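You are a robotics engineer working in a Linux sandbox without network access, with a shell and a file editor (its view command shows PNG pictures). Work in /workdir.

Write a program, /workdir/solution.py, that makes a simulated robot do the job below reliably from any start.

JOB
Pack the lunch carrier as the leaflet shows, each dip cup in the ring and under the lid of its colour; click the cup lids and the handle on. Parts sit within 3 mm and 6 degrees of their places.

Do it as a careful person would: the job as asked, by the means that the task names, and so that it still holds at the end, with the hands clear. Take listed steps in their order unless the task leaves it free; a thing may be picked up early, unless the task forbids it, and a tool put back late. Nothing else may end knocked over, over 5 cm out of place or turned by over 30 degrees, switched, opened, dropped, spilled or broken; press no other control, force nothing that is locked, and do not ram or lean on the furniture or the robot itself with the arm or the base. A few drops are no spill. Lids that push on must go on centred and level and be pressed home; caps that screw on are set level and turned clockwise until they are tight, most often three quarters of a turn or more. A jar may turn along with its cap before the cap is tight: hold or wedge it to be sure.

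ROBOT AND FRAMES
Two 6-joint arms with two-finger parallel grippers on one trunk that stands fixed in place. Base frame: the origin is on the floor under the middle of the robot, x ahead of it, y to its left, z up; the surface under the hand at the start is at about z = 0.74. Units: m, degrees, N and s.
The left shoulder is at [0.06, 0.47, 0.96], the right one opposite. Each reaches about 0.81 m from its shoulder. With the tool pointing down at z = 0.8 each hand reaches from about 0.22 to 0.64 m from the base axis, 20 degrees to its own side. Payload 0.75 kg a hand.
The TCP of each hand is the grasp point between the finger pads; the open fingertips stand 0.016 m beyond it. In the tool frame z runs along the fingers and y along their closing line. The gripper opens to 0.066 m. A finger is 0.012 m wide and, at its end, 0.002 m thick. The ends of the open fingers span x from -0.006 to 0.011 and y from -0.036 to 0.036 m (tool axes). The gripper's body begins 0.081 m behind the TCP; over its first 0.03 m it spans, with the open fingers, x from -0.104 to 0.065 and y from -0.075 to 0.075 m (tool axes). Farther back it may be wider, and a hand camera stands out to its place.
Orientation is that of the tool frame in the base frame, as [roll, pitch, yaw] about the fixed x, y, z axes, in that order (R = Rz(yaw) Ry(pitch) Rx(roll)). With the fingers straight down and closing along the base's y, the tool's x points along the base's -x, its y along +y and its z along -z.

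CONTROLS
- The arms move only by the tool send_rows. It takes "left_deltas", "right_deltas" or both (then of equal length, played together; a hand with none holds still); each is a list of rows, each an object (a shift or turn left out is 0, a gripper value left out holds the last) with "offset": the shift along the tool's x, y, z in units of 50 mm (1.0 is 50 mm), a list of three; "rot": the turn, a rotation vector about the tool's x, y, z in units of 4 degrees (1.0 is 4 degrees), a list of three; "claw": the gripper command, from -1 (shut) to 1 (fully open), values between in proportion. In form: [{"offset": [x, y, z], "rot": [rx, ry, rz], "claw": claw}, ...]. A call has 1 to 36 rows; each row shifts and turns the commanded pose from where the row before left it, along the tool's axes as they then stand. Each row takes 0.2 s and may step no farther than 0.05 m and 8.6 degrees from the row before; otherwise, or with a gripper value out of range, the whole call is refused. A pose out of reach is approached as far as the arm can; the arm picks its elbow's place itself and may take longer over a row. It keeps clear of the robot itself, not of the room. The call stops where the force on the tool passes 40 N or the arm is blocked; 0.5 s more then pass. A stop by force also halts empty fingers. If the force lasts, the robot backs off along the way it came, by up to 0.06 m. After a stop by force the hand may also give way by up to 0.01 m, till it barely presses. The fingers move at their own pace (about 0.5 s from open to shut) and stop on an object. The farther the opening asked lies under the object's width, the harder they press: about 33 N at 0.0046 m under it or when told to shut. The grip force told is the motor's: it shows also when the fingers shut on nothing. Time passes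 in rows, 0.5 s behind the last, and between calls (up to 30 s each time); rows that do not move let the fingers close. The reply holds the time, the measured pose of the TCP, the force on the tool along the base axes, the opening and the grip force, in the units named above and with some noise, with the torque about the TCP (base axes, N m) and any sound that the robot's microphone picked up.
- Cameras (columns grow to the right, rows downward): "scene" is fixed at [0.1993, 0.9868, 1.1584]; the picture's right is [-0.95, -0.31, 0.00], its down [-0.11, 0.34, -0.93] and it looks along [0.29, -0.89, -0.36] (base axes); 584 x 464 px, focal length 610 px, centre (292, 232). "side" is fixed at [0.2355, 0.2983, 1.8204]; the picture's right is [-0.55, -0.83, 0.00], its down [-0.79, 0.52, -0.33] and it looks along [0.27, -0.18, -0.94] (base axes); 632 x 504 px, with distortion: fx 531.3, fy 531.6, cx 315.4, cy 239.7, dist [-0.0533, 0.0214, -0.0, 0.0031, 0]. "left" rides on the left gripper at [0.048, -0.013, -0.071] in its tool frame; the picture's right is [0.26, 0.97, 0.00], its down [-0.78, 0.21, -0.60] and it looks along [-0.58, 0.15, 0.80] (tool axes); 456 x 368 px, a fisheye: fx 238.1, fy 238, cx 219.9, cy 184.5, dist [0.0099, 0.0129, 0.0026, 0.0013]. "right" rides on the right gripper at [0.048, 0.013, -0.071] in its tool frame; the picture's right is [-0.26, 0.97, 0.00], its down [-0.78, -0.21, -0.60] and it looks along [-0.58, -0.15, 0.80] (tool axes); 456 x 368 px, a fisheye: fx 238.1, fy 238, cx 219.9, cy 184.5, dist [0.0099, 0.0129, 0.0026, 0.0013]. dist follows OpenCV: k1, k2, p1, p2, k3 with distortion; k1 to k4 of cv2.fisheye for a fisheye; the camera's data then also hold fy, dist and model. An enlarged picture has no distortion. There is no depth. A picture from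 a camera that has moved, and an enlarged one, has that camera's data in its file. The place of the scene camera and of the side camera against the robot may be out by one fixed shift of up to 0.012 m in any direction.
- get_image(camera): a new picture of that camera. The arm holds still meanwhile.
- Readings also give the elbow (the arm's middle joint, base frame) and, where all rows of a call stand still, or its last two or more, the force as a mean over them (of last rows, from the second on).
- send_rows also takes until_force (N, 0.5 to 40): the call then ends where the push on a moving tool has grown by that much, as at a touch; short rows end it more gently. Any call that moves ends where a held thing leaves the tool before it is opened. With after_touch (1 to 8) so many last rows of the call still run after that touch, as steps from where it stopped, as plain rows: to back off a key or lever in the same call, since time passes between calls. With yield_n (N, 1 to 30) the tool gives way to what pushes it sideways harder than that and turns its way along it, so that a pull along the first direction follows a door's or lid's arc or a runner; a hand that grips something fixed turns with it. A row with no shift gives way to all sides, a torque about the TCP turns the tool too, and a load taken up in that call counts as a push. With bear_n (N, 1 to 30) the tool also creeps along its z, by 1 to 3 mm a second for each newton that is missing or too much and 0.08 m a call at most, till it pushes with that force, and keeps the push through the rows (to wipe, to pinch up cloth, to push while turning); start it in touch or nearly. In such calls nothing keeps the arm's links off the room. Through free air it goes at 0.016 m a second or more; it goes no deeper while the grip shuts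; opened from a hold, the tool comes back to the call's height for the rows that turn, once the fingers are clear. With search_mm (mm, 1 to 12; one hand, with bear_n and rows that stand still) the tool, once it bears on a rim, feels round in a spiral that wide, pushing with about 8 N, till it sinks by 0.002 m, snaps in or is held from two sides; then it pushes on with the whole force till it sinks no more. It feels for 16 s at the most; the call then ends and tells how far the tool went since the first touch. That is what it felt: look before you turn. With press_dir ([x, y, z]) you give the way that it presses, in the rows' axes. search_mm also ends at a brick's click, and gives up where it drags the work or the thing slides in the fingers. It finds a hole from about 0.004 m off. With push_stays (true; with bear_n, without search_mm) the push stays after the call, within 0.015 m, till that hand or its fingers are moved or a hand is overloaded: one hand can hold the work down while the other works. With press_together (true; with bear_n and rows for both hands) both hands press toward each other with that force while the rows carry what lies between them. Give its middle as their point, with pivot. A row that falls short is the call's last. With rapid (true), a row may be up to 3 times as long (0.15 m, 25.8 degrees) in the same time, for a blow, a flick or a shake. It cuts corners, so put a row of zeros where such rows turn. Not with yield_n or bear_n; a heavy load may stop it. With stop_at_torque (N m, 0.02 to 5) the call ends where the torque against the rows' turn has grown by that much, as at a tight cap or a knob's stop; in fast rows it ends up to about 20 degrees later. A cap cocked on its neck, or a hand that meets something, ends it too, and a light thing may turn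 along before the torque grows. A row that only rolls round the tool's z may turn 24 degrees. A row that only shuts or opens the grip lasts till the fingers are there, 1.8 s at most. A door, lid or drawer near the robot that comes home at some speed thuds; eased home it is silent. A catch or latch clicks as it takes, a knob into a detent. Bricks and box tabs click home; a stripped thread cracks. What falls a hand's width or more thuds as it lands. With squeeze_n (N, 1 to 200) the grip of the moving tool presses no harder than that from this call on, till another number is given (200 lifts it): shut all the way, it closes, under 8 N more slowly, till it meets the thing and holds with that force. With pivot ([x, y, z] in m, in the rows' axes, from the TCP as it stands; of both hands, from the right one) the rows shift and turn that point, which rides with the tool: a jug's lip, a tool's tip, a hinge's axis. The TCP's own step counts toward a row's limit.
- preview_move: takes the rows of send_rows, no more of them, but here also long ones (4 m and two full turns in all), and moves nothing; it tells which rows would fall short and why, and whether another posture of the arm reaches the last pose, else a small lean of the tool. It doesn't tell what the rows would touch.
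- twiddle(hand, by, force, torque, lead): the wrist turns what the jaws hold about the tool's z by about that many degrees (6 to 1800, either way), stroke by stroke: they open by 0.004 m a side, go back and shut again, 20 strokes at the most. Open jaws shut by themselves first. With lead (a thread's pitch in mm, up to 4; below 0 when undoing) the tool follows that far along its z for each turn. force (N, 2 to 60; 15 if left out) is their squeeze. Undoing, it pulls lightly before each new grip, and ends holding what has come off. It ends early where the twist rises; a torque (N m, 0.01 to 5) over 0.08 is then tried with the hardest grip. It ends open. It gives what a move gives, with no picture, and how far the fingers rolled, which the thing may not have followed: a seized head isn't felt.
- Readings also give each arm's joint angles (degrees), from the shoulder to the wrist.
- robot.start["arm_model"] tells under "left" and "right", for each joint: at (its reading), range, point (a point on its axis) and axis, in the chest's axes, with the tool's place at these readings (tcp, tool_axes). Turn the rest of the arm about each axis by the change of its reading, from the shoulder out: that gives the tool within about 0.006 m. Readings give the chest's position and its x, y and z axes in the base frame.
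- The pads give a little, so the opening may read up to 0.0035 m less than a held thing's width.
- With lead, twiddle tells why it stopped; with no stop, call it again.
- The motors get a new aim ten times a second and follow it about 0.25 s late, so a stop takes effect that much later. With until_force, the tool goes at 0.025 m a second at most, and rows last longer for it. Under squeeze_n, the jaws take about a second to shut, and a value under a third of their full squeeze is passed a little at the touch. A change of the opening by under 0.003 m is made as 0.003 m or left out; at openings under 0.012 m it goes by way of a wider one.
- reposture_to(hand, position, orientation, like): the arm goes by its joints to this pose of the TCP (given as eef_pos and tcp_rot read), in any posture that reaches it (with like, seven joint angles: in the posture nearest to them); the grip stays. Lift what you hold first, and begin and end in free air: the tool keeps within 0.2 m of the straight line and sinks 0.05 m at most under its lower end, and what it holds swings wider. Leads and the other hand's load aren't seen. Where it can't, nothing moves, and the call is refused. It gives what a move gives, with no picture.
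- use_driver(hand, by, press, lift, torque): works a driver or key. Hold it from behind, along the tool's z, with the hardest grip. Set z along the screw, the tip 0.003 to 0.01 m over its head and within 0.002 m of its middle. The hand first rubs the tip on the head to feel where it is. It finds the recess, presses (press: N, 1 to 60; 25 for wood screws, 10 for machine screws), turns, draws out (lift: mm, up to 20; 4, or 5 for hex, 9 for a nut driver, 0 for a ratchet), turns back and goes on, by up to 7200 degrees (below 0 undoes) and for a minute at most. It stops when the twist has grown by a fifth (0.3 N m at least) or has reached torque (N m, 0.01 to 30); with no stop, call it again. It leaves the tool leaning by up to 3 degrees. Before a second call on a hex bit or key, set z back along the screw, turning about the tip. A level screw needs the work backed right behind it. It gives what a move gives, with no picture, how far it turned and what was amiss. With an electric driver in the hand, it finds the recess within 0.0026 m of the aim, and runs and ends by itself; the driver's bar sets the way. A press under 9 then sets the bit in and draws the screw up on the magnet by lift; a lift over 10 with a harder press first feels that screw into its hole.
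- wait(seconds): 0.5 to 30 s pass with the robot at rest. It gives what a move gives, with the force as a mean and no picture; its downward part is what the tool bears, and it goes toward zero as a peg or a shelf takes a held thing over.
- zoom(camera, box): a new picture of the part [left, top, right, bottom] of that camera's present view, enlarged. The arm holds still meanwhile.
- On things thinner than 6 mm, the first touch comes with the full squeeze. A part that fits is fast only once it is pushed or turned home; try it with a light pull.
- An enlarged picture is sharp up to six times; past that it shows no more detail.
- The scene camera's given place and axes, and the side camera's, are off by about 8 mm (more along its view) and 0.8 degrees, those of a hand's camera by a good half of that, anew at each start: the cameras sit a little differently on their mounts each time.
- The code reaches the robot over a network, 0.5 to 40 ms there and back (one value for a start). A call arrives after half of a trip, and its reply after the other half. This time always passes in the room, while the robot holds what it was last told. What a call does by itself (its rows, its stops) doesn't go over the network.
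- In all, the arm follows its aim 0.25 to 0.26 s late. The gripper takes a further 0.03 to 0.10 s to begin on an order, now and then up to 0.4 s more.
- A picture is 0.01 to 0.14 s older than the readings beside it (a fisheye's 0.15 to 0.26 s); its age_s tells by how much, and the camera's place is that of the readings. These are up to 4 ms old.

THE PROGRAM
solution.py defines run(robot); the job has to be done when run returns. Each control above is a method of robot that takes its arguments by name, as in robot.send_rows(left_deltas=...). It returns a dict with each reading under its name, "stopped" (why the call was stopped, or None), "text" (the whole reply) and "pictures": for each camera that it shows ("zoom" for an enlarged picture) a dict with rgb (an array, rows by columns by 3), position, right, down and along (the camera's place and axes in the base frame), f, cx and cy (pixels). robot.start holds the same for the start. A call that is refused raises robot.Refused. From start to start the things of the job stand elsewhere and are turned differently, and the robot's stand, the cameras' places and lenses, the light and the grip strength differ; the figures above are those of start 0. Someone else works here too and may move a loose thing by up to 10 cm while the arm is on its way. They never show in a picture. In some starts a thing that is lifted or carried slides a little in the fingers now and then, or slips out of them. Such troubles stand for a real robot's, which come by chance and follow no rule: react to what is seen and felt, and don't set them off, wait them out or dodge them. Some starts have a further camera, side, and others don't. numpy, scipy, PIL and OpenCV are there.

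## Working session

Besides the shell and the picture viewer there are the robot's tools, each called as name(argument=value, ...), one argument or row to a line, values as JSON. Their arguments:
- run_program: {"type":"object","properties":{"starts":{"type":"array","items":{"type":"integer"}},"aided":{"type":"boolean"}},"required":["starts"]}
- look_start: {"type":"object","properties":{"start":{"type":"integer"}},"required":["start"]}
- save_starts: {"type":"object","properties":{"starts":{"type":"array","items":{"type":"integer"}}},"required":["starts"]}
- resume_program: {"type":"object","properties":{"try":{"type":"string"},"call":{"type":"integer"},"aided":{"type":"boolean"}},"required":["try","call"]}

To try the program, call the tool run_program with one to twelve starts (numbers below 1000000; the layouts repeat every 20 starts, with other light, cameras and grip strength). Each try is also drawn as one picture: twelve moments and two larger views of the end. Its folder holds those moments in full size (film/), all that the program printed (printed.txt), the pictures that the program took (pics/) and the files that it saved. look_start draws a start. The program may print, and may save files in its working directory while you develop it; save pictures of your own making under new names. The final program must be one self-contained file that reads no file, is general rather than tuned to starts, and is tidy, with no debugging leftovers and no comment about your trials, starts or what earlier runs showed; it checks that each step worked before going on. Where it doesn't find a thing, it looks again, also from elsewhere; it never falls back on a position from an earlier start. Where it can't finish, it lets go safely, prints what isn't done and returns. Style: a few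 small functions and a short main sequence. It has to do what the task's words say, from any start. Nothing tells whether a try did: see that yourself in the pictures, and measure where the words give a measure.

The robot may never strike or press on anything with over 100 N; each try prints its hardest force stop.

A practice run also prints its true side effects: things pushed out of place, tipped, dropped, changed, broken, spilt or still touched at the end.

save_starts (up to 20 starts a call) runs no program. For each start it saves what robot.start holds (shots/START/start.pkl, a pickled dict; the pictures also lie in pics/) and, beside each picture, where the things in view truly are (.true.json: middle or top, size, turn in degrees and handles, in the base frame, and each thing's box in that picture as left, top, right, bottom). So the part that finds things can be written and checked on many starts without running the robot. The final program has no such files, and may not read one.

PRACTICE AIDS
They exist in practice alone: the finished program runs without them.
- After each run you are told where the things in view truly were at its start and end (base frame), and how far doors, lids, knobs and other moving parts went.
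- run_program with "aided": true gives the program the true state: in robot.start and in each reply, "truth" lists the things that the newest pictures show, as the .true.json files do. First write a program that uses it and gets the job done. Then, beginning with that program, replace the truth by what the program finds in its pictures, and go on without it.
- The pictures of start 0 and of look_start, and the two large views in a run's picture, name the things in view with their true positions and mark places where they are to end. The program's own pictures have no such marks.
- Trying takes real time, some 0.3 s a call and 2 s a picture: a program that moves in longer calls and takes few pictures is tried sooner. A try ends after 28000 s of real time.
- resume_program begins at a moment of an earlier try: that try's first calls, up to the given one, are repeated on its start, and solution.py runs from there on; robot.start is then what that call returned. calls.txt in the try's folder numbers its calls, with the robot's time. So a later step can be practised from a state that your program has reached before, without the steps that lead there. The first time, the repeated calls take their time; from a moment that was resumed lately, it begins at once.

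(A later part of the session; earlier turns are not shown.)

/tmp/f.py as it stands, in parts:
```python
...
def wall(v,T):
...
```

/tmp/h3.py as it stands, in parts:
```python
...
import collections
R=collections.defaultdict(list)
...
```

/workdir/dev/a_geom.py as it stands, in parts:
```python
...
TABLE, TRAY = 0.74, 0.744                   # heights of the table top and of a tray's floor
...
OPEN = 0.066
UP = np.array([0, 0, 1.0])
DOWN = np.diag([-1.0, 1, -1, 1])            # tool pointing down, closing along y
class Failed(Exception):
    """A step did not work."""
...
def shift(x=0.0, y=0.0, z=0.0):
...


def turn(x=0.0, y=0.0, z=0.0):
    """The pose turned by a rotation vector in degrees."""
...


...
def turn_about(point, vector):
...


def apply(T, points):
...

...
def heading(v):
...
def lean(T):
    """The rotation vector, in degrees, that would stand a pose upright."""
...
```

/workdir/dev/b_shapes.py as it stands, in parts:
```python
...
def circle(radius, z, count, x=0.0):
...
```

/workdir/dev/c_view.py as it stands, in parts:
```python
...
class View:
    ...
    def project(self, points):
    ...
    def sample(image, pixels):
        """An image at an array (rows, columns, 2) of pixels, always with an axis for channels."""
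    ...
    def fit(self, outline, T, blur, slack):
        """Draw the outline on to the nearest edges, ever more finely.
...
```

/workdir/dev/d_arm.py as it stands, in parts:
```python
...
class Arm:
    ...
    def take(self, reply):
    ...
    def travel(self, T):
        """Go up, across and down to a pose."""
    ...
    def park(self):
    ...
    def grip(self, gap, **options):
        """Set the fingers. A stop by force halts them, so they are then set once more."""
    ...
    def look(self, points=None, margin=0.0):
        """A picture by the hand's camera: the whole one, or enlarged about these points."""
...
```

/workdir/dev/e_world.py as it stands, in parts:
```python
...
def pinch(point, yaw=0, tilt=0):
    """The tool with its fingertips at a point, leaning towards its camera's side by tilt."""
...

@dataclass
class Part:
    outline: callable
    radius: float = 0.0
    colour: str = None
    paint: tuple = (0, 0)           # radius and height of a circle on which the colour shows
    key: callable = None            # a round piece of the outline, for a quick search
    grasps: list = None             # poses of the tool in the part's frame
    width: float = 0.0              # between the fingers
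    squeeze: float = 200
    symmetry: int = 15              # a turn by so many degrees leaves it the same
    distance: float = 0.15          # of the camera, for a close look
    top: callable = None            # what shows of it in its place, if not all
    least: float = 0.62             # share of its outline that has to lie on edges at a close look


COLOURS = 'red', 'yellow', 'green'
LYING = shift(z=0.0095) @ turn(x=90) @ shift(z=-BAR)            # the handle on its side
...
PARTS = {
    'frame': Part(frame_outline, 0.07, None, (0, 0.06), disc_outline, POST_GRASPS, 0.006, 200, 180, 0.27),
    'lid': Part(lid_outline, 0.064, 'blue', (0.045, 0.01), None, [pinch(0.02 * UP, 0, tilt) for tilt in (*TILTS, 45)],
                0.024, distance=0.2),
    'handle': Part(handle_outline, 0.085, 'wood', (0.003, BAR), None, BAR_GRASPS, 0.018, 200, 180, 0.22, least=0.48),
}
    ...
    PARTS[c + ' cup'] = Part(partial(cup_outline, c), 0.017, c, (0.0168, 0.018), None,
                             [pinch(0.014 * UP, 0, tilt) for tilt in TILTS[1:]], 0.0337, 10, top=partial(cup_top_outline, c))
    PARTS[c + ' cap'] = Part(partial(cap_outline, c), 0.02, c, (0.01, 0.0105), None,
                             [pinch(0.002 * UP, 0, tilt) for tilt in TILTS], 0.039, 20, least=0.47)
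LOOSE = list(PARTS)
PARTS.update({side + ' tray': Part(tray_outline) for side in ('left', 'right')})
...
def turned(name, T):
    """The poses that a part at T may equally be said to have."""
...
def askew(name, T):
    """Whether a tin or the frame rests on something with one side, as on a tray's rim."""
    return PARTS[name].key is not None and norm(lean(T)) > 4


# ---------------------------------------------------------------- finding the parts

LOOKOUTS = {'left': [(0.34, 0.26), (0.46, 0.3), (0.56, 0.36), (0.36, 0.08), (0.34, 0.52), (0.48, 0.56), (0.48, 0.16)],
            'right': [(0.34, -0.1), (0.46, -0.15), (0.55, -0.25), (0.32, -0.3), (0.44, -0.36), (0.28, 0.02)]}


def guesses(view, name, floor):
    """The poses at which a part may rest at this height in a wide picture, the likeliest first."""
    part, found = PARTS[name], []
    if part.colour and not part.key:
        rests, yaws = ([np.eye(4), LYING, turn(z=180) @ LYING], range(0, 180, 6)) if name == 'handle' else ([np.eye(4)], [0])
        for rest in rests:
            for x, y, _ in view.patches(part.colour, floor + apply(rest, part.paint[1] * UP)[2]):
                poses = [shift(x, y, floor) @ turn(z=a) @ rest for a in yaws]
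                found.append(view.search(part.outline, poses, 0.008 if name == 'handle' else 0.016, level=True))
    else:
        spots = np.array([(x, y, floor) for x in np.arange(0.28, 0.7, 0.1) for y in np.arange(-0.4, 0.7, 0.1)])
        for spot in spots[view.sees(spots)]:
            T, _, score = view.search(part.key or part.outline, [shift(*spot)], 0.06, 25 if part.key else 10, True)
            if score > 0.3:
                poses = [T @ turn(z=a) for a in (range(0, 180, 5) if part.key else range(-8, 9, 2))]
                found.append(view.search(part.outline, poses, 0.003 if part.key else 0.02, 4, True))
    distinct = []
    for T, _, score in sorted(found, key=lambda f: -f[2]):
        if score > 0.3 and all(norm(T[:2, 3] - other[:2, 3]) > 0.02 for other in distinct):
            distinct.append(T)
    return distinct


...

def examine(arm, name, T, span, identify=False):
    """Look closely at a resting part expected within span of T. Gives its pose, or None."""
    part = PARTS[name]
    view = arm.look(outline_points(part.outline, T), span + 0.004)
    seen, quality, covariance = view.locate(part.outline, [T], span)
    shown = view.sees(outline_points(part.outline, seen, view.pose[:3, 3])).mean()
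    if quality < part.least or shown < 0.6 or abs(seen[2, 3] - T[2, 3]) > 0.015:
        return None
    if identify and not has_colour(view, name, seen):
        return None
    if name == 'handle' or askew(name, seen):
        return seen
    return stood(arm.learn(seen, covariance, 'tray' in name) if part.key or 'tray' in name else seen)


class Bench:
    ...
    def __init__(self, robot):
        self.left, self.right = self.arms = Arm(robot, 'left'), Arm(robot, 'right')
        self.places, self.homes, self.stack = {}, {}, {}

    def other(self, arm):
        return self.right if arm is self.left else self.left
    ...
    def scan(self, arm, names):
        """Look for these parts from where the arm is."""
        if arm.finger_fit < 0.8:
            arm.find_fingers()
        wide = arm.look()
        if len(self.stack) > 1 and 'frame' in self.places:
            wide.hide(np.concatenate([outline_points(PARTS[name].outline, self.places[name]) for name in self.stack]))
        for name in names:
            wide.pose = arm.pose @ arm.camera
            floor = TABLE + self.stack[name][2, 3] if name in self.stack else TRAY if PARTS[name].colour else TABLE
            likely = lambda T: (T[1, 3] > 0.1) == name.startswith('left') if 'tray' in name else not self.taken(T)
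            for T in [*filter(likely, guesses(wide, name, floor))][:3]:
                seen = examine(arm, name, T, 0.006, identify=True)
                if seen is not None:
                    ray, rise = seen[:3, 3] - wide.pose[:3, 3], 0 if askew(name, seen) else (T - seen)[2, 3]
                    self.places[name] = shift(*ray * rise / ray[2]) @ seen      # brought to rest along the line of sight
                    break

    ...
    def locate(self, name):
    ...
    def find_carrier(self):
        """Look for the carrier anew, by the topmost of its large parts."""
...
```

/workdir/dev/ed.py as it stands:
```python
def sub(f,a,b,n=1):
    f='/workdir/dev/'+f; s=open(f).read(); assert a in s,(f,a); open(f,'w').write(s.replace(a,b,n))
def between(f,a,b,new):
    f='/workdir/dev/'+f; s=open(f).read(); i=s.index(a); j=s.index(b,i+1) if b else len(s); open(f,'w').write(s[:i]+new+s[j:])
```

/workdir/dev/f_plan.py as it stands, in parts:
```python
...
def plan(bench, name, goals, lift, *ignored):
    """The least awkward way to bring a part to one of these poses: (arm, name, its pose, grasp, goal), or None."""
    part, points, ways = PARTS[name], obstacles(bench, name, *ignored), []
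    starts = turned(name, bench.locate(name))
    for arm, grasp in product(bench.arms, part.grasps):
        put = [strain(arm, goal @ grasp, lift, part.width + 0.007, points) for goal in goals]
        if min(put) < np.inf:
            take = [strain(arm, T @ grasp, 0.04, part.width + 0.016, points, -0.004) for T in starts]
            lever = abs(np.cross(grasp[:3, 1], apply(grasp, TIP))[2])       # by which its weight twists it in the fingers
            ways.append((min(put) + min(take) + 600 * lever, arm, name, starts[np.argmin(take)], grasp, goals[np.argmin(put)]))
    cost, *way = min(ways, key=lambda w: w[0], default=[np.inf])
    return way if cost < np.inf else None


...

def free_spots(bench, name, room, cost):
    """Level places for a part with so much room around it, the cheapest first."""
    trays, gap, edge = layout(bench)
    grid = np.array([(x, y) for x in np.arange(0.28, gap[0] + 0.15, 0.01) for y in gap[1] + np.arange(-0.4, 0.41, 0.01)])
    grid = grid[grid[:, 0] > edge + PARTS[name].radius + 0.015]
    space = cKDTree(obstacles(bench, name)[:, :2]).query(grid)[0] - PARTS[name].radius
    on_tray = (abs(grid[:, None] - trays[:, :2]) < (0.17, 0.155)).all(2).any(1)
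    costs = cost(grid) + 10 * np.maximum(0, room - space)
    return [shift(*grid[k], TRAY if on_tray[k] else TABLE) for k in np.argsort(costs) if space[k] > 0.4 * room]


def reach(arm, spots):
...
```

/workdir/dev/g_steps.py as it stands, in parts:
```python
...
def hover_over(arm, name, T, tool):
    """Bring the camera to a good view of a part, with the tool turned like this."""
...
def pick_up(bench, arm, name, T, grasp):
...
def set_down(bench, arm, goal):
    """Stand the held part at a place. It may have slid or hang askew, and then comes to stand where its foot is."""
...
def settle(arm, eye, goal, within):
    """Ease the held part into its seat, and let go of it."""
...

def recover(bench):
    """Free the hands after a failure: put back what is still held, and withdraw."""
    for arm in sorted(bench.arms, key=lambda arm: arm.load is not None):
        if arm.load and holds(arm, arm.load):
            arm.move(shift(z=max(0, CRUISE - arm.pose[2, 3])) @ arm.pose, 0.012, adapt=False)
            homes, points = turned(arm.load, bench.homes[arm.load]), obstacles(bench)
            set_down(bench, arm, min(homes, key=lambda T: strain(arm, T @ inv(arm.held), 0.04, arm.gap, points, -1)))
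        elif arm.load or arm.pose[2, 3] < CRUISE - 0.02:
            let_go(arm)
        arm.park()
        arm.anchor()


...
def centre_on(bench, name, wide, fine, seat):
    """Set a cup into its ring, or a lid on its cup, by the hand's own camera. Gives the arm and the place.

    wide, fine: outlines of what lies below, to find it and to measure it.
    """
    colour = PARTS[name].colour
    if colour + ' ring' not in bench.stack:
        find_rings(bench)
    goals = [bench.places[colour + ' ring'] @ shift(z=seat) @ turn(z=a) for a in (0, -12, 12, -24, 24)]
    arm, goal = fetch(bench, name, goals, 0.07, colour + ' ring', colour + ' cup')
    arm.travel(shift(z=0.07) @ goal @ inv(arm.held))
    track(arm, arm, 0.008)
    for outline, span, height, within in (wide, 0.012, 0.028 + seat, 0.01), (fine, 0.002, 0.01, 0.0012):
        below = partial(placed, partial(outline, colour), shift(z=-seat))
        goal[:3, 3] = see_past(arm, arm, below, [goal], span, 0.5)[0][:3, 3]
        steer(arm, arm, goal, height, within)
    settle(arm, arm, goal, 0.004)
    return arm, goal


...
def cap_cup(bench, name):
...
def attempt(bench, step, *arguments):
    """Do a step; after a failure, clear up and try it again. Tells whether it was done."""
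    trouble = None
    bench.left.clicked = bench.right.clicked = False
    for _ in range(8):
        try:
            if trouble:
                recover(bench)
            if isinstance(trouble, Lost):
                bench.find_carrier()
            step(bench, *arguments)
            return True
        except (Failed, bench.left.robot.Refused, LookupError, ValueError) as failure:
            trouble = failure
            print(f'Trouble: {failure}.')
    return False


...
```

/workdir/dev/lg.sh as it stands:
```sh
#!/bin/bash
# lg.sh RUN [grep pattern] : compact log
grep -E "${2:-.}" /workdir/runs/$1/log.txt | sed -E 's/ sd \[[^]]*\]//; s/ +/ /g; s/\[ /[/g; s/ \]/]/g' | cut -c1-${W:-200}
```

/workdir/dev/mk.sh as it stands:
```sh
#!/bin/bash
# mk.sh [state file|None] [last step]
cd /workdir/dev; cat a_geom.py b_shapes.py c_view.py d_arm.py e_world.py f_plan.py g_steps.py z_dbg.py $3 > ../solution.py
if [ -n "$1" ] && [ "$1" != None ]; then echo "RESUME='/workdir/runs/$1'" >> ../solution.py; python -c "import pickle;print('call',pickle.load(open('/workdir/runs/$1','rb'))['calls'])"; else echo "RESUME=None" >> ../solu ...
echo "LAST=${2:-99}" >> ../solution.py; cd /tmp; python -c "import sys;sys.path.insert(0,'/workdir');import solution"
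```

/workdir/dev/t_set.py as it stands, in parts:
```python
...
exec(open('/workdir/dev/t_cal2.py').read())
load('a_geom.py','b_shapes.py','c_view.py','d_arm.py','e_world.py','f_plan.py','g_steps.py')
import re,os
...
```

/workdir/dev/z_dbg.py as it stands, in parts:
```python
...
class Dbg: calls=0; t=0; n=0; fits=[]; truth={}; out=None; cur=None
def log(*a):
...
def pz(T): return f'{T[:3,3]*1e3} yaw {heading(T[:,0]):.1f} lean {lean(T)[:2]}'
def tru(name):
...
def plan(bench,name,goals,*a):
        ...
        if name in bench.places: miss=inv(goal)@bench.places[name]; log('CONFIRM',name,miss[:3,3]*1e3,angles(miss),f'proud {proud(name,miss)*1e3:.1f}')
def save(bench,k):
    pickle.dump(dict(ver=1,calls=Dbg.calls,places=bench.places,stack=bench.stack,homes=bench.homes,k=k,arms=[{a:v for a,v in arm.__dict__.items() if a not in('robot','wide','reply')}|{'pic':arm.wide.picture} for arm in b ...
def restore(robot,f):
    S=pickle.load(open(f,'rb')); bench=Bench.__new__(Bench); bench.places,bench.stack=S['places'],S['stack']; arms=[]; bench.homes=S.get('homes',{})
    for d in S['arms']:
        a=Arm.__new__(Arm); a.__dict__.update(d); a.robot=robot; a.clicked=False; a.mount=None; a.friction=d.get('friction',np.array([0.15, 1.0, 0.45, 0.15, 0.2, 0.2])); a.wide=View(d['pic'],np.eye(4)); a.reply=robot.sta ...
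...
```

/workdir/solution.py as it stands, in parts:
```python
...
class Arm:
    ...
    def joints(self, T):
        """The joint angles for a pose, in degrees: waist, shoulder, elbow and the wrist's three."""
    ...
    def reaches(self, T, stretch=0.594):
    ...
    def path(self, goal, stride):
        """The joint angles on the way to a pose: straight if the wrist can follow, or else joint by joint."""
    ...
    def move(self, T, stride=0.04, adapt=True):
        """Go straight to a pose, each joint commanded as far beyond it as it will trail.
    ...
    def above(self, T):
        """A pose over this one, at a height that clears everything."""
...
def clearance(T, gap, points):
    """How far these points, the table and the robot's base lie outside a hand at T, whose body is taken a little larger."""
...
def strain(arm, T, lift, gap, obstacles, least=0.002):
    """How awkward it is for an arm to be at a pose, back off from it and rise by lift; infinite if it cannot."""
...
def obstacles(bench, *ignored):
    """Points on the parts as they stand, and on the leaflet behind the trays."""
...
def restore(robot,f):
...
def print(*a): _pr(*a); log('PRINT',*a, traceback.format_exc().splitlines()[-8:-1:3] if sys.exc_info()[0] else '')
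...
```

```bash
cd /workdir/dev; grep -n "^# ------" ?_*.py | grep -v z_dbg; python - <<'E'
from ed import *
W='e_world.py'
sub(W,'''@dataclass
class Part:''','''def upturned(height):
    return shift(z=height) @ turn(x=180)


def on_side(radius, middle):
    """A round part lying with its top towards x and this height of it over the origin."""
    return shift(z=radius) @ turn(y=90) @ shift(z=-middle)


@dataclass
class Part:''')
sub(W,'''    least: float = 0.62             # share of its outline that has to lie on edges at a close look
''','''    least: float = 0.62             # share of its outline that has to lie on edges at a close look
    height: float = 0.0             # of a part that is small enough to be turned over
    lying: tuple = ()               # its poses on its side
''')
sub(W,"BAR_GRASPS, 0.018, 200, 180, 0.22, least=0.48),","BAR_GRASPS, 0.018, 200, 180, 0.22, least=0.48,\n                   lying=(LYING, turn(z=180) @ LYING)),")
sub(W,"0.0337, 10, top=partial(cup_top_outline, c))","0.0337, 10,\n                             top=partial(cup_top_outline, c), height=0.027, lying=(on_side(0.0169, 0.0135),))")
sub(W,"0.039, 20, least=0.47)","0.039, 20,\n                             least=0.47, height=0.0105, lying=(on_side(0.0197, 0.005),))")
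sub(W,'''    return PARTS[name].key is not None and norm(lean(T)) > 4
''','''    return PARTS[name].key is not None and norm(lean(T)) > 4


def fallen(T):
    return T[2, 2] < 0.7


def turning_grasps(height):
    """Grasps for a small part on either end or on its side; those at 45 degrees serve for a quarter turn."""
    return [end @ pinch(point, 0, tilt) for end in (np.eye(4), upturned(height))
            for point, tilt in (((0, 0, height / 2 - 0.003), 12), ((0.003, 0, height / 2), 45), ((0.004, 0, height / 2), 90))]
''')
sub(W,'''def guesses(view, name, floor):''','''def guesses(view, name, floor, upset):''')
sub(W,'''        rests, yaws = ([np.eye(4), LYING, turn(z=180) @ LYING], range(0, 180, 6)) if name == 'handle' else ([np.eye(4)], [0])
        for rest in rests:
''','''        for rest in np.eye(4), *part.lying * (upset or name == 'handle'):
            yaws = range(0, 180, 6) if fallen(rest) or name == 'handle' else [0]
''')
sub(W,"    if name == 'handle' or askew(name, seen):","    if name == 'handle' or askew(name, seen) or fallen(seen):")
sub(W,"        self.places, self.homes, self.stack = {}, {}, {}\n","        self.places, self.homes, self.stack = {}, {}, {}\n        self.upset = set()                  # small parts that may have fallen over\n")
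sub(W,"guesses(wide, name, floor))]","guesses(wide, name, floor, name in self.upset))]")
sub(W,'''def examine(arm''','''def hollow(view, name, T):
    """Whether the upper end of a small part shows a rim with an inner wall."""
    part = PARTS[name]
    rings = [apply(T, circle(part.radius - inward, part.height, 60)[0]) for inward in np.arange(0.0022, 0.007, 0.0004)]
    return np.percentile(np.ptp(view.sample(view.layers['dark'], view.project(rings)), axis=0), 80) > 0.25


def examine(arm''')
sub('f_plan.py',"    for arm, grasp in product(bench.arms, part.grasps):\n","    turning = part.height and (fallen(starts[0]) or fallen(goals[0]))\n    for arm, grasp in product(bench.arms, turning_grasps(part.height) if turning else part.grasps):\n")
sub('g_steps.py','''def recover(bench):''','''def inspect(bench, name):
    """Look down on a small part from close by, to tell how it lies. Gives the arm that is nearest to it."""
    part, T = PARTS[name], bench.locate(name)
    middle = apply(T, part.height / 2 * UP)
    arm = min(bench.arms, key=lambda arm: norm(middle - arm.shoulder))
    bench.other(arm).park()
    arm.grip(OPEN)
    hover_over(arm, name, T, turn(z=heading(middle - arm.shoulder)) @ DOWN)
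    view, spot = arm.look(middle[None], 0.05), shift(*middle[:2], TRAY) @ turn(z=heading(T[:, 2]))
    options = [spot], [spot @ turn(z=a) @ part.lying[0] for a in range(-90, 90, 10)]
    T, quality, _ = max((view.locate(part.outline, poses, 0.02, 1) for poses in options), key=lambda fit: fit[1])
    del bench.places[name]
    if quality < part.least:
        raise Failed(f'the {name} is not where it fell')
    wrong_end = not fallen(T) and hollow(view, name, T) != name.endswith('cup')
    bench.places[name] = T @ upturned(part.height) if wrong_end else T
    return arm


def stand_up(bench, name):
    """Bring a small part that fell over back on its foot: by way of its side, at a place with room to turn it."""
    part = PARTS[name]
    for _ in range(7):
        arm = inspect(bench, name)
        if not fallen(bench.places[name]):
            return bench.upset.remove(name)
        spot = free_spots(bench, name, 0.1, lambda spots: abs(reach(arm, spots) - 0.42))[0]
        sides = [spot @ turn(z=heading(spot[:3, 3] - arm.shoulder) + a) @ part.lying[0] for a in (90, -90, 70, -70, 110, -110)]
        ways = (plan(bench, name, [T for goal in goals for T in turned(name, goal)], 0.035)
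                for goals in ([spot], sides, [spot @ upturned(part.height)]))
        way = next(filter(None, ways), None)
        if way:
            pick_up(bench, *way[:-1])
            set_down(bench, way[0], way[-1])
    raise Failed(f'the {name} cannot be stood up')


def recover(bench):''')
sub('g_steps.py','''            if isinstance(trouble, Lost):
                bench.find_carrier()
''','''                bench.upset |= {name for name in bench.homes if PARTS[name].height and name not in bench.places}
                for name in sorted(bench.upset):
                    stand_up(bench, name)
            if isinstance(trouble, Lost):
                bench.find_carrier()
''')
sub('g_steps.py',"    settle(arm, arm, goal, 0.004)\n","    settle(arm, arm, goal, 0.005)\n")
sub('z_dbg.py',"bench.homes=S.get('homes',{})","bench.homes=S.get('homes',{}); bench.upset=set()")
sub('z_dbg.py',"def save(bench,k):","""_h=hollow
def hollow(view,name,T):
    part=PARTS[name]
    rings=[apply(T,circle(part.radius-inward,part.height,60)[0]) for inward in np.arange(0.0022,0.007,0.0004)]
    r=_h(view,name,T); log('HOLLOW',name,r,np.percentile(np.ptp(view.sample(view.layers['dark'],view.project(rings)),axis=0),[50,80,95])*100,tru(name)); return r
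def save(bench,k):""")
E
OMP_NUM_THREADS=1 timeout 550 python /tmp/h3.py
```

```text
a_geom.py:38:# ---------------------------------------------------------------- geometry
b_shapes.py:1:# ---------------------------------------------------------------- outlines
c_view.py:1:# ---------------------------------------------------------------- pictures
d_arm.py:1:# ---------------------------------------------------------------- arms
e_world.py:3:# ---------------------------------------------------------------- the parts
e_world.py:71:# ---------------------------------------------------------------- finding the parts
f_plan.py:3:# ---------------------------------------------------------------- planning
g_steps.py:3:# ---------------------------------------------------------------- handling
g_steps.py:205:# ---------------------------------------------------------------- the steps of the leaflet
yellow cap 131 [ 2.1  3.   6.  11.7 24. ] ('040_start40', 23) ('039_start35', 19) ('036_start18', 32)
green cap 134 [ 2.7  3.3  7.  15.7 33.2] ('039_start35', 31) ('038_start31', 130) ('036_start19', 135)
red cup 42 [44.4 51.9 70.  87.5 91. ] ('038_start33', 85) ('036_start19', 86) ('038_start34', 83)
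yellow cup 48 [45.9 50.8 68.7 80.6 88.2] ('040_start49', 97) ('036_start19', 97) ('038_start34', 92)
green cup 43 [53.9 56.5 73.7 93.5 98.7] ('038_start29', 17) ('036_start19', 106) ('037_start25', 107)
red cap 51 [  4.    4.5   7.5 149.5 156.5] ('040_start43', 101) ('040_start49', 123) ('040_start49', 122)
```

```bash
cd /workdir/dev; sed -i 's/axis=0), 80) > 0.25/axis=0), 80) > 0.35/' e_world.py; ./mk.sh 040_start49/state8.pkl 9
```

```text
call 402
```

resume_program(
  try="040_start49",
  call=402,
  aided=true,
)

```text
start 49: the program ran to its end; ended at 701 s after 39 calls; force stops 0; side effects: none; picture: runs/041_start49/film.png
truly, at the start (base frame, m): carrier frame middle [0.495, 0.129, 0.824], turned -177.0 degrees; blue rice tin middle [0.4, 0.48, 0.769], turned -90.0 degrees; red adobo tin middle [0.56, 0.48, 0.769], turned -90.0 degrees; yellow dip tin middle [0.4, -0.095, 0.769], turned -90.0 degrees; red dip cup middle [0.556, 0.348, 0.757], turned 36.0 degrees; yellow dip cup middle [0.355, 0.32, 0.757], turned -162.0 degrees; green dip cup middle [0.481, 0.24, 0.754], turned 134.0 degrees; carrier lid middle [0.56, -0.09, 0.759], turned -90.0 degrees; red cup lid middle [0.447, 0.335, 0.749], turned -90.0 degrees; yellow cup lid middle [0.545, -0.238, 0.749], turned -90.0 degrees; green cup lid middle [0.605, -0.215, 0.749], turned -90.0 degrees; carrier handle middle [0.425, -0.24, 0.775], turned 0.0 degrees; carrier lid tray middle [0.48, -0.14, 0.748], turned -90.0 degrees; rice and adobo tray middle [0.48, 0.43, 0.746], turned -90.0 degrees
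truly, at the end (base frame, m): carrier frame middle [0.349, 0.113, 0.824], turned -177.0 degrees; blue rice tin middle [0.349, 0.113, 0.772], turned -177.0 degrees; red adobo tin middle [0.349, 0.113, 0.817], turned -177.0 degrees; yellow dip tin middle [0.35, 0.112, 0.862], turned 3.0 degrees; red dip cup middle [0.321, 0.092, 0.858], turned -123.0 degrees; yellow dip cup middle [0.348, 0.145, 0.858], turned -39.0 degrees; green dip cup middle [0.38, 0.095, 0.858], turned 151.0 degrees; carrier lid middle [0.56, -0.09, 0.759], turned -90.0 degrees; red cup lid middle [0.321, 0.092, 0.871], turned 46.0 degrees; yellow cup lid middle [0.481, 0.55, 0.749], turned -105.0 degrees; green cup lid middle [0.35, 0.384, 0.749], turned 135.0 degrees; carrier handle middle [0.425, -0.24, 0.775], turned 0.0 degrees; carrier lid tray middle [0.48, -0.14, 0.748], turned -90.0 degrees; rice and adobo tray middle [0.48, 0.43, 0.746], turned -90.0 degrees; lunch carrier leaflet middle [0.763, 0.142, 0.873], turned -89.0 degrees
```

```bash
cd /workdir/dev; W=200 ./lg.sh 041_start49 "PRINT|plan|HOLLOW|HEARD|STOPPED|CONFIRM" | head -30
```

```text
[402 0s] plan red cap 0.2s left start [447.8 338.4 744.] yaw 75.0 lean [-0. 0.] axis [0.0, 0.0, -1.0] goal [322.7 100. 865.1] yaw -149.1 lean [-0. -0.] clear 38 4
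[434 693s] CONFIRM red cap [-0.5 -1.2 1.8] [-0.5 1.2 0.] proud 2.2
[440 699s] HEARD heard: snap
```

```bash
cd /workdir/dev; cat > x_drop.py <<'E'
def extra(bench):
    Dbg.calls=415
    for a in bench.arms: a.take(a.robot.start)
    a=bench.left; a.command=None; a.load='red cap'; bench.homes['red cap']=bench.places.pop('red cap')
    first=[1]
    def step(bench,name):
        if first: first.pop(); raise Failed('dropped')
        cap_cup(bench,name)
    attempt(bench,step,'red cap')
E
./mk.sh 040_start49/state8.pkl 8 x_drop.py; sed -n 412,418p /workdir/runs/040_start49/calls.txt | cut -c1-150
```

```text
call 402
412 659.2 s send_rows
413 660.5 s send_rows
414 662.3 s send_rows
415 665.3 s send_rows
416 666.1 s send_rows
417 667.0 s send_rows
418 667.8 s reposture_to
```

resume_program(
  try="040_start49",
  call=415,
  aided=true,
)

```text
start 49: the program ran to its end; ended at 740 s after 50 calls; force stops 0; side effects: none; picture: runs/042_start49/film.png
truly, at the start (base frame, m): carrier frame middle [0.495, 0.129, 0.824], turned -177.0 degrees; blue rice tin middle [0.4, 0.48, 0.769], turned -90.0 degrees; red adobo tin middle [0.56, 0.48, 0.769], turned -90.0 degrees; yellow dip tin middle [0.4, -0.095, 0.769], turned -90.0 degrees; red dip cup middle [0.556, 0.348, 0.757], turned 36.0 degrees; yellow dip cup middle [0.355, 0.32, 0.757], turned -162.0 degrees; green dip cup middle [0.481, 0.24, 0.754], turned 134.0 degrees; carrier lid middle [0.56, -0.09, 0.759], turned -90.0 degrees; red cup lid middle [0.447, 0.335, 0.749], turned -90.0 degrees; yellow cup lid middle [0.545, -0.238, 0.749], turned -90.0 degrees; green cup lid middle [0.605, -0.215, 0.749], turned -90.0 degrees; carrier handle middle [0.425, -0.24, 0.775], turned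 0.0 degrees; carrier lid tray middle [0.48, -0.14, 0.748], turned -90.0 degrees; rice and adobo tray middle [0.48, 0.43, 0.746], turned -90.0 degrees
truly, at the end (base frame, m): carrier frame middle [0.349, 0.113, 0.824], turned -177.0 degrees; blue rice tin middle [0.349, 0.113, 0.772], turned -177.0 degrees; red adobo tin middle [0.349, 0.113, 0.817], turned -177.0 degrees; yellow dip tin middle [0.35, 0.111, 0.862], turned 3.0 degrees; red dip cup middle [0.322, 0.093, 0.858], turned -119.0 degrees; yellow dip cup middle [0.348, 0.145, 0.858], turned -39.0 degrees; green dip cup middle [0.38, 0.096, 0.858], turned 151.0 degrees; carrier lid middle [0.56, -0.09, 0.759], turned -90.0 degrees; red cup lid middle [0.322, 0.093, 0.871], turned -60.0 degrees; yellow cup lid middle [0.48, 0.55, 0.749], turned -105.0 degrees; green cup lid middle [0.35, 0.384, 0.749], turned 135.0 degrees; carrier handle middle [0.425, -0.24, 0.775], turned 0.0 degrees; carrier lid tray middle [0.48, -0.14, 0.748], turned -90.0 degrees; rice and adobo tray middle [0.48, 0.43, 0.746], turned -90.0 degrees; lunch carrier leaflet middle [0.763, 0.142, 0.873], turned -89.0 degrees
Trouble: dropped.
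```

```bash
cd /workdir/dev; W=220 ./lg.sh 042_start49 "PRINT|plan|HOLLOW|HEARD|STOPPED|CONFIRM|fit#" | cut -c1-200| head -40; cd ../runs/042_start49; python /workdir/mont.py 4 0.7 f000[1-4].jpg
```

```text
[415 0s] PRINT Trouble: dropped. ['Traceback (most recent call last):', ' ~~~~^^^^^^^^^^^^^^^^^^^', ' ^^^^^^^^^^^^^^^^^^^^^^^']
[422 675s] fit#1 track<set_down red cap q 0.40 [455.1 334.6 789.7] yaw -30.0 lean [2.1 -0.1] moved [7.3 -3.4 1.6] | true [448. 336. 809.] yaw 164.0 tilt 13 foot [0.799, 0.819]
[422 675s] fit#2 track<set_down red cap q 0.40 [455.4 334.5 789.1] yaw -35.0 lean [-1.1 4.6] moved [4.2 -4.1 0.9] | true [448. 336. 809.] yaw 164.0 tilt 13 foot [0.799, 0.819]
[427 683s] fit#3 examine<set_down red cap q 0.73 [443.5 339.8 741.5] yaw -30.0 lean [0.2 0.4] moved [-4.3 1.3 -2.5] | true [443. 339. 749.] yaw 164.0 tilt 0 foot [0.744, 0.755]
[430 689s] plan red cap 0.2s left start [443.3 339.8 741.5] yaw 75.0 lean [0. 0.] axis [0.0, 0.0, -1.0] goal [322.7 100. 865.1] yaw -149.1 lean [-0. -0.] clear 38 4
[434 696s] fit#4 examine<pick_up red cap q 0.62 [442.5 340.7 742.9] yaw 75.0 lean [-0.4 -0.2] moved [-0.8 0.9 1.4] | true [443. 339. 749.] yaw 164.0 tilt 0 foot [0.744, 0.755]
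[437 698s] fit#5 pick_up<fetch red cap q 0.73 [442.4 341. 743.3] yaw 75.0 lean [-0. -0.1] moved [-0.1 0.4 0.5] | true [443. 339. 749.] yaw 164.0 tilt 0 foot [0.744, 0.755]
[446 718s] fit#6 track<centre_on red cap q 0.65 [322.8 98.5 934.] yaw -148.8 lean [0.4 0.] moved [0.7 -2. -0.5] | true [322. 95. 940.] yaw -60.0 tilt 0 foot [0.935, 0.946]
[447 718s] fit#7 see_past<centre_on red cup q 0.83 [322.3 97. 864.3] yaw -149.1 lean [-0.2 0.8] moved [-0.4 -3. -0.8] | true [321. 94. 858.] yaw -114.0 tilt 0 foot [0.845, 0.872]
[449 720s] fit#8 track<descend red cap q 0.65 [320.6 97.6 913.6] yaw -149.3 lean [-0.1 0.1] moved [0.1 0. 0.1] | true [319. 95. 920.] yaw -61.0 tilt 1 foot [0.914, 0.926]
[450 720s] fit#9 see_past<centre_on red cup q 0.81 [322.1 96.1 865.7] yaw -149.1 lean [-0. 0.2] moved [-0.2 -0.9 1.4] | true [321. 94. 858.] yaw -114.0 tilt 0 foot [0.845, 0.872]
[452 722s] fit#10 track<descend red cap q 0.66 [322.3 95.4 875.8] yaw -149.2 lean [-0.1 0.2] moved [0.1 0.1 0.2] | true [321. 92. 881.] yaw -61.0 tilt 1 foot [0.876, 0.887]
[455 730s] fit#11 track<centre_on red cap q 0.64 [322.4 96.1 865.5] yaw -148.8 lean [0.2 -0.2] moved [-0.1 0. -0.] | true [321. 93. 872.] yaw -60.0 tilt 0 foot [0.866, 0.877]
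[458 733s] fit#12 confirm<confirm red cap q 0.70 [322.8 97.1 866.7] yaw -149.1 lean [-1.1 0.9] moved [0.7 0.9 1.] | true [321. 93. 872.] yaw -61.0 tilt 0 foot [0.866, 0.877]
[458 733s] CONFIRM red cap [-1.1 -0.4 1.] [-0.5 1.4 -0.] proud 1.5
[464 738s] HEARD heard: snap
```

View /tmp/m.png

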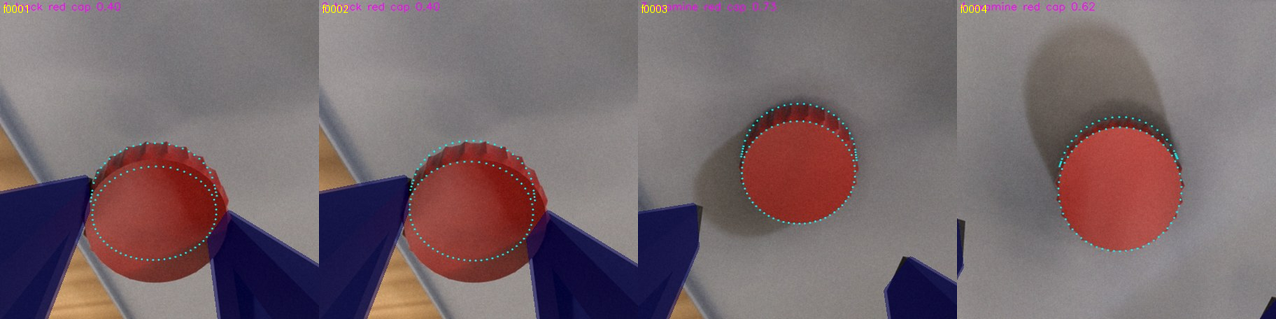

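```bash
cd /workdir/dev; cat > x_drop.py <<'E'
def extra(bench):
    for name in NAMES:
        first=[1]
        def step(bench,name):
            if first:
                first.pop(); part=PARTS[name]
                spot=free_spots(bench,name,0.1,lambda s:abs(reach(bench.left,s)-0.42))[0]
                goals=[spot@turn(z=a)@part.lying[0] for a in range(0,360,30)]
                way=plan(bench,name,[T for g in goals for T in turned(name,g)],0.035)
                pick_up(bench,*way[:-1]); arm,goal=way[0],way[-1]
                over=turn_about(apply(goal,part.height/2*UP),np.cross(UP,goal[:3,2])*OVER[name[-3:]])@goal
                arm.travel(shift(z=0.05)@over@inv(arm.held))
                arm.grip(OPEN); arm.robot.wait(seconds=1.0); raise Failed('dropped')
            log('AFTER',name,pz(bench.places[name]),tru(name))
        attempt(bench,step,name)
NAMES=['red cap','green cup','yellow cap','red cup']
OVER={'cap':35,'cup':0}
E
./mk.sh 040_start49/state5.pkl 5 x_drop.py
```

```text
call 288
```

resume_program(
  try="040_start49",
  call=288,
  aided=true,
)

```text
start 49: the program ran to its end; ended at 481 s after 0 calls; force stops 0; side effects: none; picture: runs/043_start49/film.png
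truly, at the start (base frame, m): carrier frame middle [0.495, 0.129, 0.824], turned -177.0 degrees; blue rice tin middle [0.4, 0.48, 0.769], turned -90.0 degrees; red adobo tin middle [0.56, 0.48, 0.769], turned -90.0 degrees; yellow dip tin middle [0.4, -0.095, 0.769], turned -90.0 degrees; red dip cup middle [0.556, 0.348, 0.757], turned 36.0 degrees; yellow dip cup middle [0.355, 0.32, 0.757], turned -162.0 degrees; green dip cup middle [0.481, 0.24, 0.754], turned 134.0 degrees; carrier lid middle [0.56, -0.09, 0.759], turned -90.0 degrees; red cup lid middle [0.447, 0.335, 0.749], turned -90.0 degrees; yellow cup lid middle [0.545, -0.238, 0.749], turned -90.0 degrees; green cup lid middle [0.605, -0.215, 0.749], turned -90.0 degrees; carrier handle middle [0.425, -0.24, 0.775], turned 0.0 degrees; carrier lid tray middle [0.48, -0.14, 0.748], turned -90.0 degrees; rice and adobo tray middle [0.48, 0.43, 0.746], turned -90.0 degrees
truly, at the end (base frame, m): carrier frame middle [0.351, 0.114, 0.824], turned -179.0 degrees; blue rice tin middle [0.351, 0.114, 0.772], turned -179.0 degrees; red adobo tin middle [0.351, 0.114, 0.817], turned -179.0 degrees; yellow dip tin middle [0.35, 0.113, 0.862], turned 1.0 degrees; red dip cup middle [0.556, 0.348, 0.757], turned 36.0 degrees; yellow dip cup middle [0.355, 0.32, 0.757], turned -162.0 degrees; green dip cup middle [0.481, 0.399, 0.758], turned 164.0 degrees; carrier lid middle [0.56, -0.09, 0.759], turned -90.0 degrees; red cup lid middle [0.447, 0.335, 0.749], turned -90.0 degrees; yellow cup lid middle [0.481, 0.55, 0.749], turned -105.0 degrees; green cup lid middle [0.35, 0.384, 0.749], turned 135.0 degrees; carrier handle middle [0.425, -0.24, 0.775], turned 0.0 degrees; carrier lid tray middle [0.48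, -0.14, 0.748], turned -90.0 degrees; rice and adobo tray middle [0.48, 0.43, 0.746], turned -90.0 degrees
step 4 TypeError("'NoneType' object is not subscriptable")
```

```bash
cd /workdir/dev; cat > /tmp/p1.py <<'E'
import sys,pickle; sys.path.insert(0,'/workdir')
import os; os.chdir('/tmp')
import solution as S
from solution import *
class R: start={}; Refused=Exception
bench,k=restore(R,'/workdir/runs/040_start49/state5.pkl')
arm=bench.left
for name in ['red cap','green cup']:
    part=PARTS[name]; pts=obstacles(bench,name)
    spot=free_spots(bench,name,0.1,lambda s:abs(reach(bench.left,s)-0.42))[0]; print(name,pz(bench.places[name]),'spot',pz(spot))
    for gi,g in enumerate(turning_grasps(part.height)):
        take=[strain(arm,T@g,.04,part.width+.016,pts,-.004) for T in turned(name,bench.places[name])]
        print(gi,'take',np.round(take))
        put=[min(strain(arm,T@g,.035,part.width+.007,pts) for T in turned(name,spot@turn(z=a)@part.lying[0])) for a in range(0,360,30)]
        print(gi,'put',np.round(put))
    g=turning_grasps(part.height)[1]
    for T in turned(name,bench.places[name])[::2]:
        P=T@g; print([arm.reaches(x) for x in (P,shift(z=.04)@P,arm.above(P))],arm.joints(P).round(),arm.joints(arm.above(P)).round(),clearance(P,.05,pts)*1e3)
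E
OMP_NUM_THREADS=1 python /tmp/p1.py
```

```text
red cap [447.8 338.4 744. ] yaw -0.0 lean [-0.  0.] spot [550.  156.8 740. ] yaw 0.0 lean [0. 0.]
0 take [43. 44. 45. 45. 47. 49. 51. 53. 55. 57. inf inf inf 56. 54. 52. 50. 48. 46. 45. 44. 43. 43. 43.]
0 put [inf inf inf inf inf inf inf inf inf inf inf inf]
1 take [ inf  inf  84.  inf  inf  inf  inf 102.  inf  inf  inf  inf  inf  inf  inf  89.  90.  83.  72.  70.  77.  78.  inf  inf]
1 put [inf inf inf inf inf inf inf inf inf inf inf inf]
2 take [inf inf inf inf inf inf inf inf inf inf inf inf inf inf inf inf inf inf inf inf inf inf inf inf]
2 put [75. 73. 71. 72. 73. inf inf 87. 72. 74. 75. 75.]
3 take [inf inf inf inf inf inf inf inf inf inf inf inf inf inf inf inf inf inf inf inf inf inf inf inf]
3 put [inf inf inf inf inf inf inf inf inf inf inf inf]
4 take [inf inf inf inf inf inf inf inf inf inf inf inf inf inf inf inf inf inf inf inf inf inf inf inf]
4 put [inf inf inf inf inf inf inf inf inf inf inf inf]
5 take [inf inf inf inf inf inf inf inf inf inf inf inf inf inf inf inf inf inf inf inf inf inf inf inf]
5 put [inf 87. 72. 73. 75. 75. 74. 73. 71. 72. 74. inf]
[np.True_, np.True_, np.True_] [ -29.   50.  125.  141.   33. -167.] [-29.  91. 112.  37.  34. -53.] -9.447838539170236
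[np.True_, np.True_, np.True_] [ -38.   46.  113.   87.   41. -146.] [-38.  81. 100.  49.  61. -89.] -0.04218839794292717
[np.True_, np.True_, np.True_] [ -40.   39.   95.   55.   59. -139.] [ -40.   67.   83.   44.   86. -108.] -5.096372542055604
[np.True_, np.True_, np.True_] [ -36.   30.   75.   36.   78. -144.] [ -36.   54.   62.   37.  108. -123.] -13.057743113581308
[np.True_, np.True_, np.False_] [ -29.   22.   57.   21.   95. -155.] [ -29.   42.   42.   27.  127. -140.] 7.9073526074620455
[np.False_, np.False_, np.False_] [ -22.   17.   46.    6.  106. -172.] [ -22.   39.   37.    8.  136. -168.] 5.134850097747002
[np.False_, np.False_, np.False_] [-14.  18.  48. -10. 104. 168.] [-14.  39.  37. -14. 135. 160.] -9.12794490816754
[np.True_, np.True_, np.False_] [ -6.  24.  61. -25.  92. 152.] [ -6.  44.  47. -30. 123. 135.] -9.448561476307002
[np.True_, np.True_, np.True_] [ -0.  33.  80. -40.  74. 142.] [ -0.  57.  68. -39. 102. 119.] 3.554514213893134
[np.True_, np.True_, np.True_] [  2.  41.  99. -61.  54. 140.] [  2.  71.  88. -46.  80. 104.] 8.50272277908591
[np.True_, np.True_, np.True_] [ -1.  47. 117. -98.  38. 150.] [ -1.  84. 104. -48.  54.  83.] 3.1097857635969395
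[np.False_, np.False_, np.True_] [ -13.   50.  127. -156.   32.  172.] [-13.  93. 113. -26.  29.  36.] 1.7315476650272
green cup [481.1 399.5 741.9] yaw -15.0 lean [-0.  0.] spot [550.  156.8 740. ] yaw 0.0 lean [0. 0.]
0 take [45. 45. 45. 46. 47. 48. 49. 51. 54. 56. 58. 59. inf inf 59. 57. 55. 53. 51. 48. 47. 46. 46. 45.]
0 put [inf inf inf inf inf inf inf inf inf inf inf inf]
1 take [inf inf 62. 72. 64. 68. 70. 74. 77. inf inf inf inf inf inf inf inf 76. 73. 69. 65. 62. 59. 58.]
1 put [inf inf inf inf inf inf inf inf inf inf inf inf]
2 take [inf inf inf inf inf inf inf inf inf inf inf inf inf inf inf inf inf inf inf inf inf inf inf inf]
2 put [74. 73. 71. 71. 73. inf inf 87. 71. 73. 75. 75.]
3 take [inf inf inf inf inf inf inf inf inf inf inf inf inf inf inf inf inf inf inf inf inf inf inf inf]
3 put [inf inf inf inf inf inf inf inf inf inf inf inf]
4 take [inf inf inf inf inf inf inf inf inf inf inf inf inf inf inf inf inf inf inf inf inf inf inf inf]
4 put [inf inf inf inf inf inf inf inf inf inf inf inf]
5 take [inf inf inf inf inf inf inf inf inf inf inf inf inf inf inf inf inf inf inf inf inf inf inf inf]
5 put [inf 87. 71. 73. 75. 75. 74. 73. 71. 71. 73. inf]
[np.False_, np.False_, np.True_] [  -7.   51.  124. -167.   28.  175.] [ -7.  90. 111. -14.  26.  18.] 6.059209861608641
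[np.True_, np.True_, np.True_] [ -21.   50.  120.  126.   31. -157.] [-21.  87. 107.  42.  39. -62.] 9.928412220714458
[np.True_, np.True_, np.True_] [ -29.   44.  106.   76.   44. -139.] [-29.  75.  94.  48.  66. -92.] 11.071442626503794
[np.True_, np.True_, np.True_] [ -29.   36.   87.   50.   64. -137.] [ -29.   62.   75.   43.   90. -109.] 13.403376933704372
[np.True_, np.True_, np.True_] [ -25.   27.   66.   33.   85. -143.] [ -25.   47.   52.   36.  113. -124.] 12.283185866297083
[np.True_, np.True_, np.False_] [ -18.   18.   47.   19.  102. -156.] [ -18.   39.   37.   25.  131. -144.] -4.981714139557781
[np.False_, np.False_, np.False_] [ -11.   13.   36.    3.  112. -176.] [ -11.   39.   37.    4.  137. -174.] -4.7849890030775
[np.False_, np.True_, np.False_] [ -3.  16.  42. -13. 107. 163.] [ -3.  39.  37. -18. 134. 154.] 14.66195755062566
[np.True_, np.True_, np.False_] [  4.  24.  59. -28.  92. 147.] [  4.  42.  43. -33. 121. 129.] 25.394189522022554
[np.True_, np.True_, np.True_] [  9.  33.  79. -43.  72. 138.] [  9.  56.  67. -41.  99. 114.] 19.85473433945649
[np.True_, np.True_, np.True_] [ 11.  42.  99. -65.  51. 137.] [ 11.  70.  87. -47.  75.  99.] 19.585482423604542
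[np.True_, np.True_, np.True_] [   6.   48.  116. -104.   35.  148.] [  6.  83. 103. -47.  49.  76.] 25.39411661103031
```

```bash
cd /workdir/dev; python - <<'E'
from ed import *
sub('f_plan.py','''def free_spots(''','''def plan_turn(bench, arm, name):
    """A way to stand a fallen part on its foot; or else to lay it ready for that; or else to bring it into the open."""
    part, points = PARTS[name], obstacles(bench, name)
    spots = free_spots(bench, name, 0.05, lambda spots: abs(reach(arm, spots) - 0.42))[:600:15]
    stands = [spot @ turn(z=a) for spot in spots for a in range(0, 360, 30)]
    next_grasp = part.lying[0] @ turning_grasps(part.height)[1]
    sides = [T @ part.lying[0] for T in stands if strain(arm, T @ next_grasp, 0.04, part.width + 0.016, points, 0.008) < np.inf]
    for goals in stands, sides, [T @ upturned(part.height) for T in stands]:
        way = goals and plan(bench, name, goals, 0.035)
        if way:
            return way
    raise Failed(f'the {name} cannot be turned')


def free_spots(''')
between('g_steps.py','def stand_up(','def recover(','''def stand_up(bench, name):
    """Bring a small part that fell over back on its foot, a quarter turn at a time."""
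    for _ in range(7):
        arm = inspect(bench, name)
        if not fallen(bench.places[name]):
            return bench.upset.remove(name)
        way = plan_turn(bench, arm, name)
        pick_up(bench, *way[:-1])
        set_down(bench, way[0], way[-1])
    raise Failed(f'the {name} does not come to stand')


''')
E
cat > x_drop.py <<'E'
def extra(bench):
    for name in NAMES:
        first=[1]
        def step(bench,name):
            if first:
                first.pop(); part=PARTS[name]
                spots=free_spots(bench,name,0.06,lambda s:abs(reach(bench.left,s)-0.38))[:600:15]
                goals=[spot@turn(z=a)@part.lying[0] for spot in spots for a in range(0,360,30)]
                way=plan(bench,name,goals,0.035)
                pick_up(bench,*way[:-1]); arm,goal=way[0],way[-1]
                over=turn_about(apply(goal,part.height/2*UP),np.cross(UP,goal[:3,2])*OVER[name[-3:]])@goal
                arm.travel(shift(z=0.08)@goal@inv(arm.held))
                arm.move(shift(z=0.07 if OVER[name[-3:]] else .02)@over@inv(arm.held))
                arm.grip(OPEN); arm.robot.wait(seconds=1.0); raise Failed('dropped')
            log('AFTER',name,pz(bench.places[name]),tru(name))
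        attempt(bench,step,name)
NAMES=['red cap','green cup','yellow cap','red cup']
OVER={'cap':25,'cup':0}
E
./mk.sh 040_start49/state5.pkl 5 x_drop.py
cat > /tmp/p1.py <<'E'
import sys,pickle; sys.path.insert(0,'/workdir')
import os; os.chdir('/tmp')
import solution as S
from solution import *
class R: start={}; Refused=Exception
for run,st in (('040_start49',5),('040_start49',1),('040_start43',5),('040_start44',1),('040_start45',8)):
  for name in ['red cap','green cup']:
    bench,k=restore(R,f'/workdir/runs/{run}/state{st}.pkl')
    if name in bench.stack: continue
    part=PARTS[name]; bench.places[name]=bench.places[name]@upturned(part.height)
    for i in range(4):
        t=time.time(); arm=min(bench.arms,key=lambda a:norm(bench.places[name][:3,3]-a.shoulder))
        try: w=plan_turn(bench,arm,name)
        except Failed as e: print(run,st,e); break
        print(run,st,name,w[0].side,pz(w[2]),'->',pz(w[4]),w[4][2,2].round(1),f'{time.time()-t:.0f}s'); bench.places[name]=w[4]
        if not fallen(w[4]): break
E
OMP_NUM_THREADS=1 python /tmp/p1.py | sed -E 's/ +/ /g; s/lean \[[^]]*\]//g'
```

```text
call 288
040_start49 5 red cap left [447.8 338.4 754.5] yaw -15.0  -> [370. 506.8 754.5] yaw 0.0  -1.0 6s
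040_start49 5 red cap left [370. 506.8 754.5] yaw 0.0  -> [370. 506.8 754.5] yaw 0.0  -1.0 6s
040_start49 5 red cap left [370. 506.8 754.5] yaw 0.0  -> [370. 506.8 754.5] yaw 0.0  -1.0 7s
040_start49 5 red cap left [370. 506.8 754.5] yaw 0.0  -> [370. 506.8 754.5] yaw 0.0  -1.0 8s
040_start49 5 green cup left [481.1 399.5 768.9] yaw -30.0  -> [363.3 528.5 760.9] yaw -60.0  0.0 5s
040_start49 5 green cup left [363.3 528.5 760.9] yaw -60.0  -> [460. 436.8 744. ] yaw -30.0  1.0 4s
040_start49 1 red cap left [447.8 338.4 754.5] yaw -15.0  -> [340. 236.8 750.5] yaw -60.0  -1.0 6s
040_start49 1 red cap left [340. 236.8 750.5] yaw -60.0  -> [340. 236.8 750.5] yaw -60.0  -1.0 6s
040_start49 1 red cap left [340. 236.8 750.5] yaw -60.0  -> [340. 236.8 750.5] yaw -60.0  -1.0 6s
040_start49 1 red cap left [340. 236.8 750.5] yaw -60.0  -> [340. 236.8 750.5] yaw -60.0  -1.0 6s
040_start49 1 green cup left [479.5 243.5 771. ] yaw -45.0  -> [300. 236.8 767. ] yaw -30.0  -1.0 6s
040_start49 1 green cup left [300. 236.8 767. ] yaw -45.0  -> [300. 236.8 767. ] yaw -30.0  -1.0 6s
040_start49 1 green cup left [300. 236.8 767. ] yaw -45.0  -> [300. 236.8 767. ] yaw -30.0  -1.0 5s
040_start49 1 green cup left [300. 236.8 767. ] yaw -45.0  -> [300. 236.8 767. ] yaw -30.0  -1.0 6s
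040_start43 5 red cap left [393.1 281.8 754.5] yaw -90.0  -> [367.5 471.8 763.7] yaw 60.0  0.0 4s
040_start43 5 red cap left [367.5 471.8 763.7] yaw 60.0  -> [370. 476.1 744. ] yaw 60.0  1.0 3s
040_start43 5 green cup left [461.5 282.1 771. ] yaw -45.0  -> [443.3 487.8 760.9] yaw -60.0  0.0 5s
040_start43 5 green cup left [443.3 487.8 760.9] yaw -60.0  -> [380. 396.1 744. ] yaw -60.0  1.0 4s
040_start44 1 red cap left [435.5 250.8 754.5] yaw -75.0  -> [350. 331.8 754.5] yaw -60.0  -1.0 5s
040_start44 1 red cap left [350. 331.8 754.5] yaw 15.0  -> [350. 331.8 754.5] yaw -60.0  -1.0 5s
040_start44 1 red cap left [350. 331.8 754.5] yaw 15.0  -> [350. 331.8 754.5] yaw -60.0  -1.0 4s
040_start44 1 red cap left [350. 331.8 754.5] yaw 15.0  -> [350. 331.8 754.5] yaw -60.0  -1.0 4s
040_start44 1 green cup left [512.5 281.8 771. ] yaw -30.0  -> [360. 321.8 771. ] yaw 0.0  -1.0 6s
040_start44 1 green cup left [360. 321.8 771. ] yaw -45.0  -> [360. 321.8 771. ] yaw 0.0  -1.0 6s
040_start44 1 green cup left [360. 321.8 771. ] yaw -45.0  -> [360. 321.8 771. ] yaw 0.0  -1.0 6s
040_start44 1 green cup left [360. 321.8 771. ] yaw -45.0  -> [360. 321.8 771. ] yaw 0.0  -1.0 5s
040_start45 8 red cap left [482.2 257.2 754.5] yaw -60.0  -> [415.7 327.4 763.7] yaw 30.0  0.0 4s
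040_start45 8 red cap left [415.7 327.4 763.7] yaw 30.0  -> [410. 279.9 744. ] yaw 30.0  1.0 4s
```

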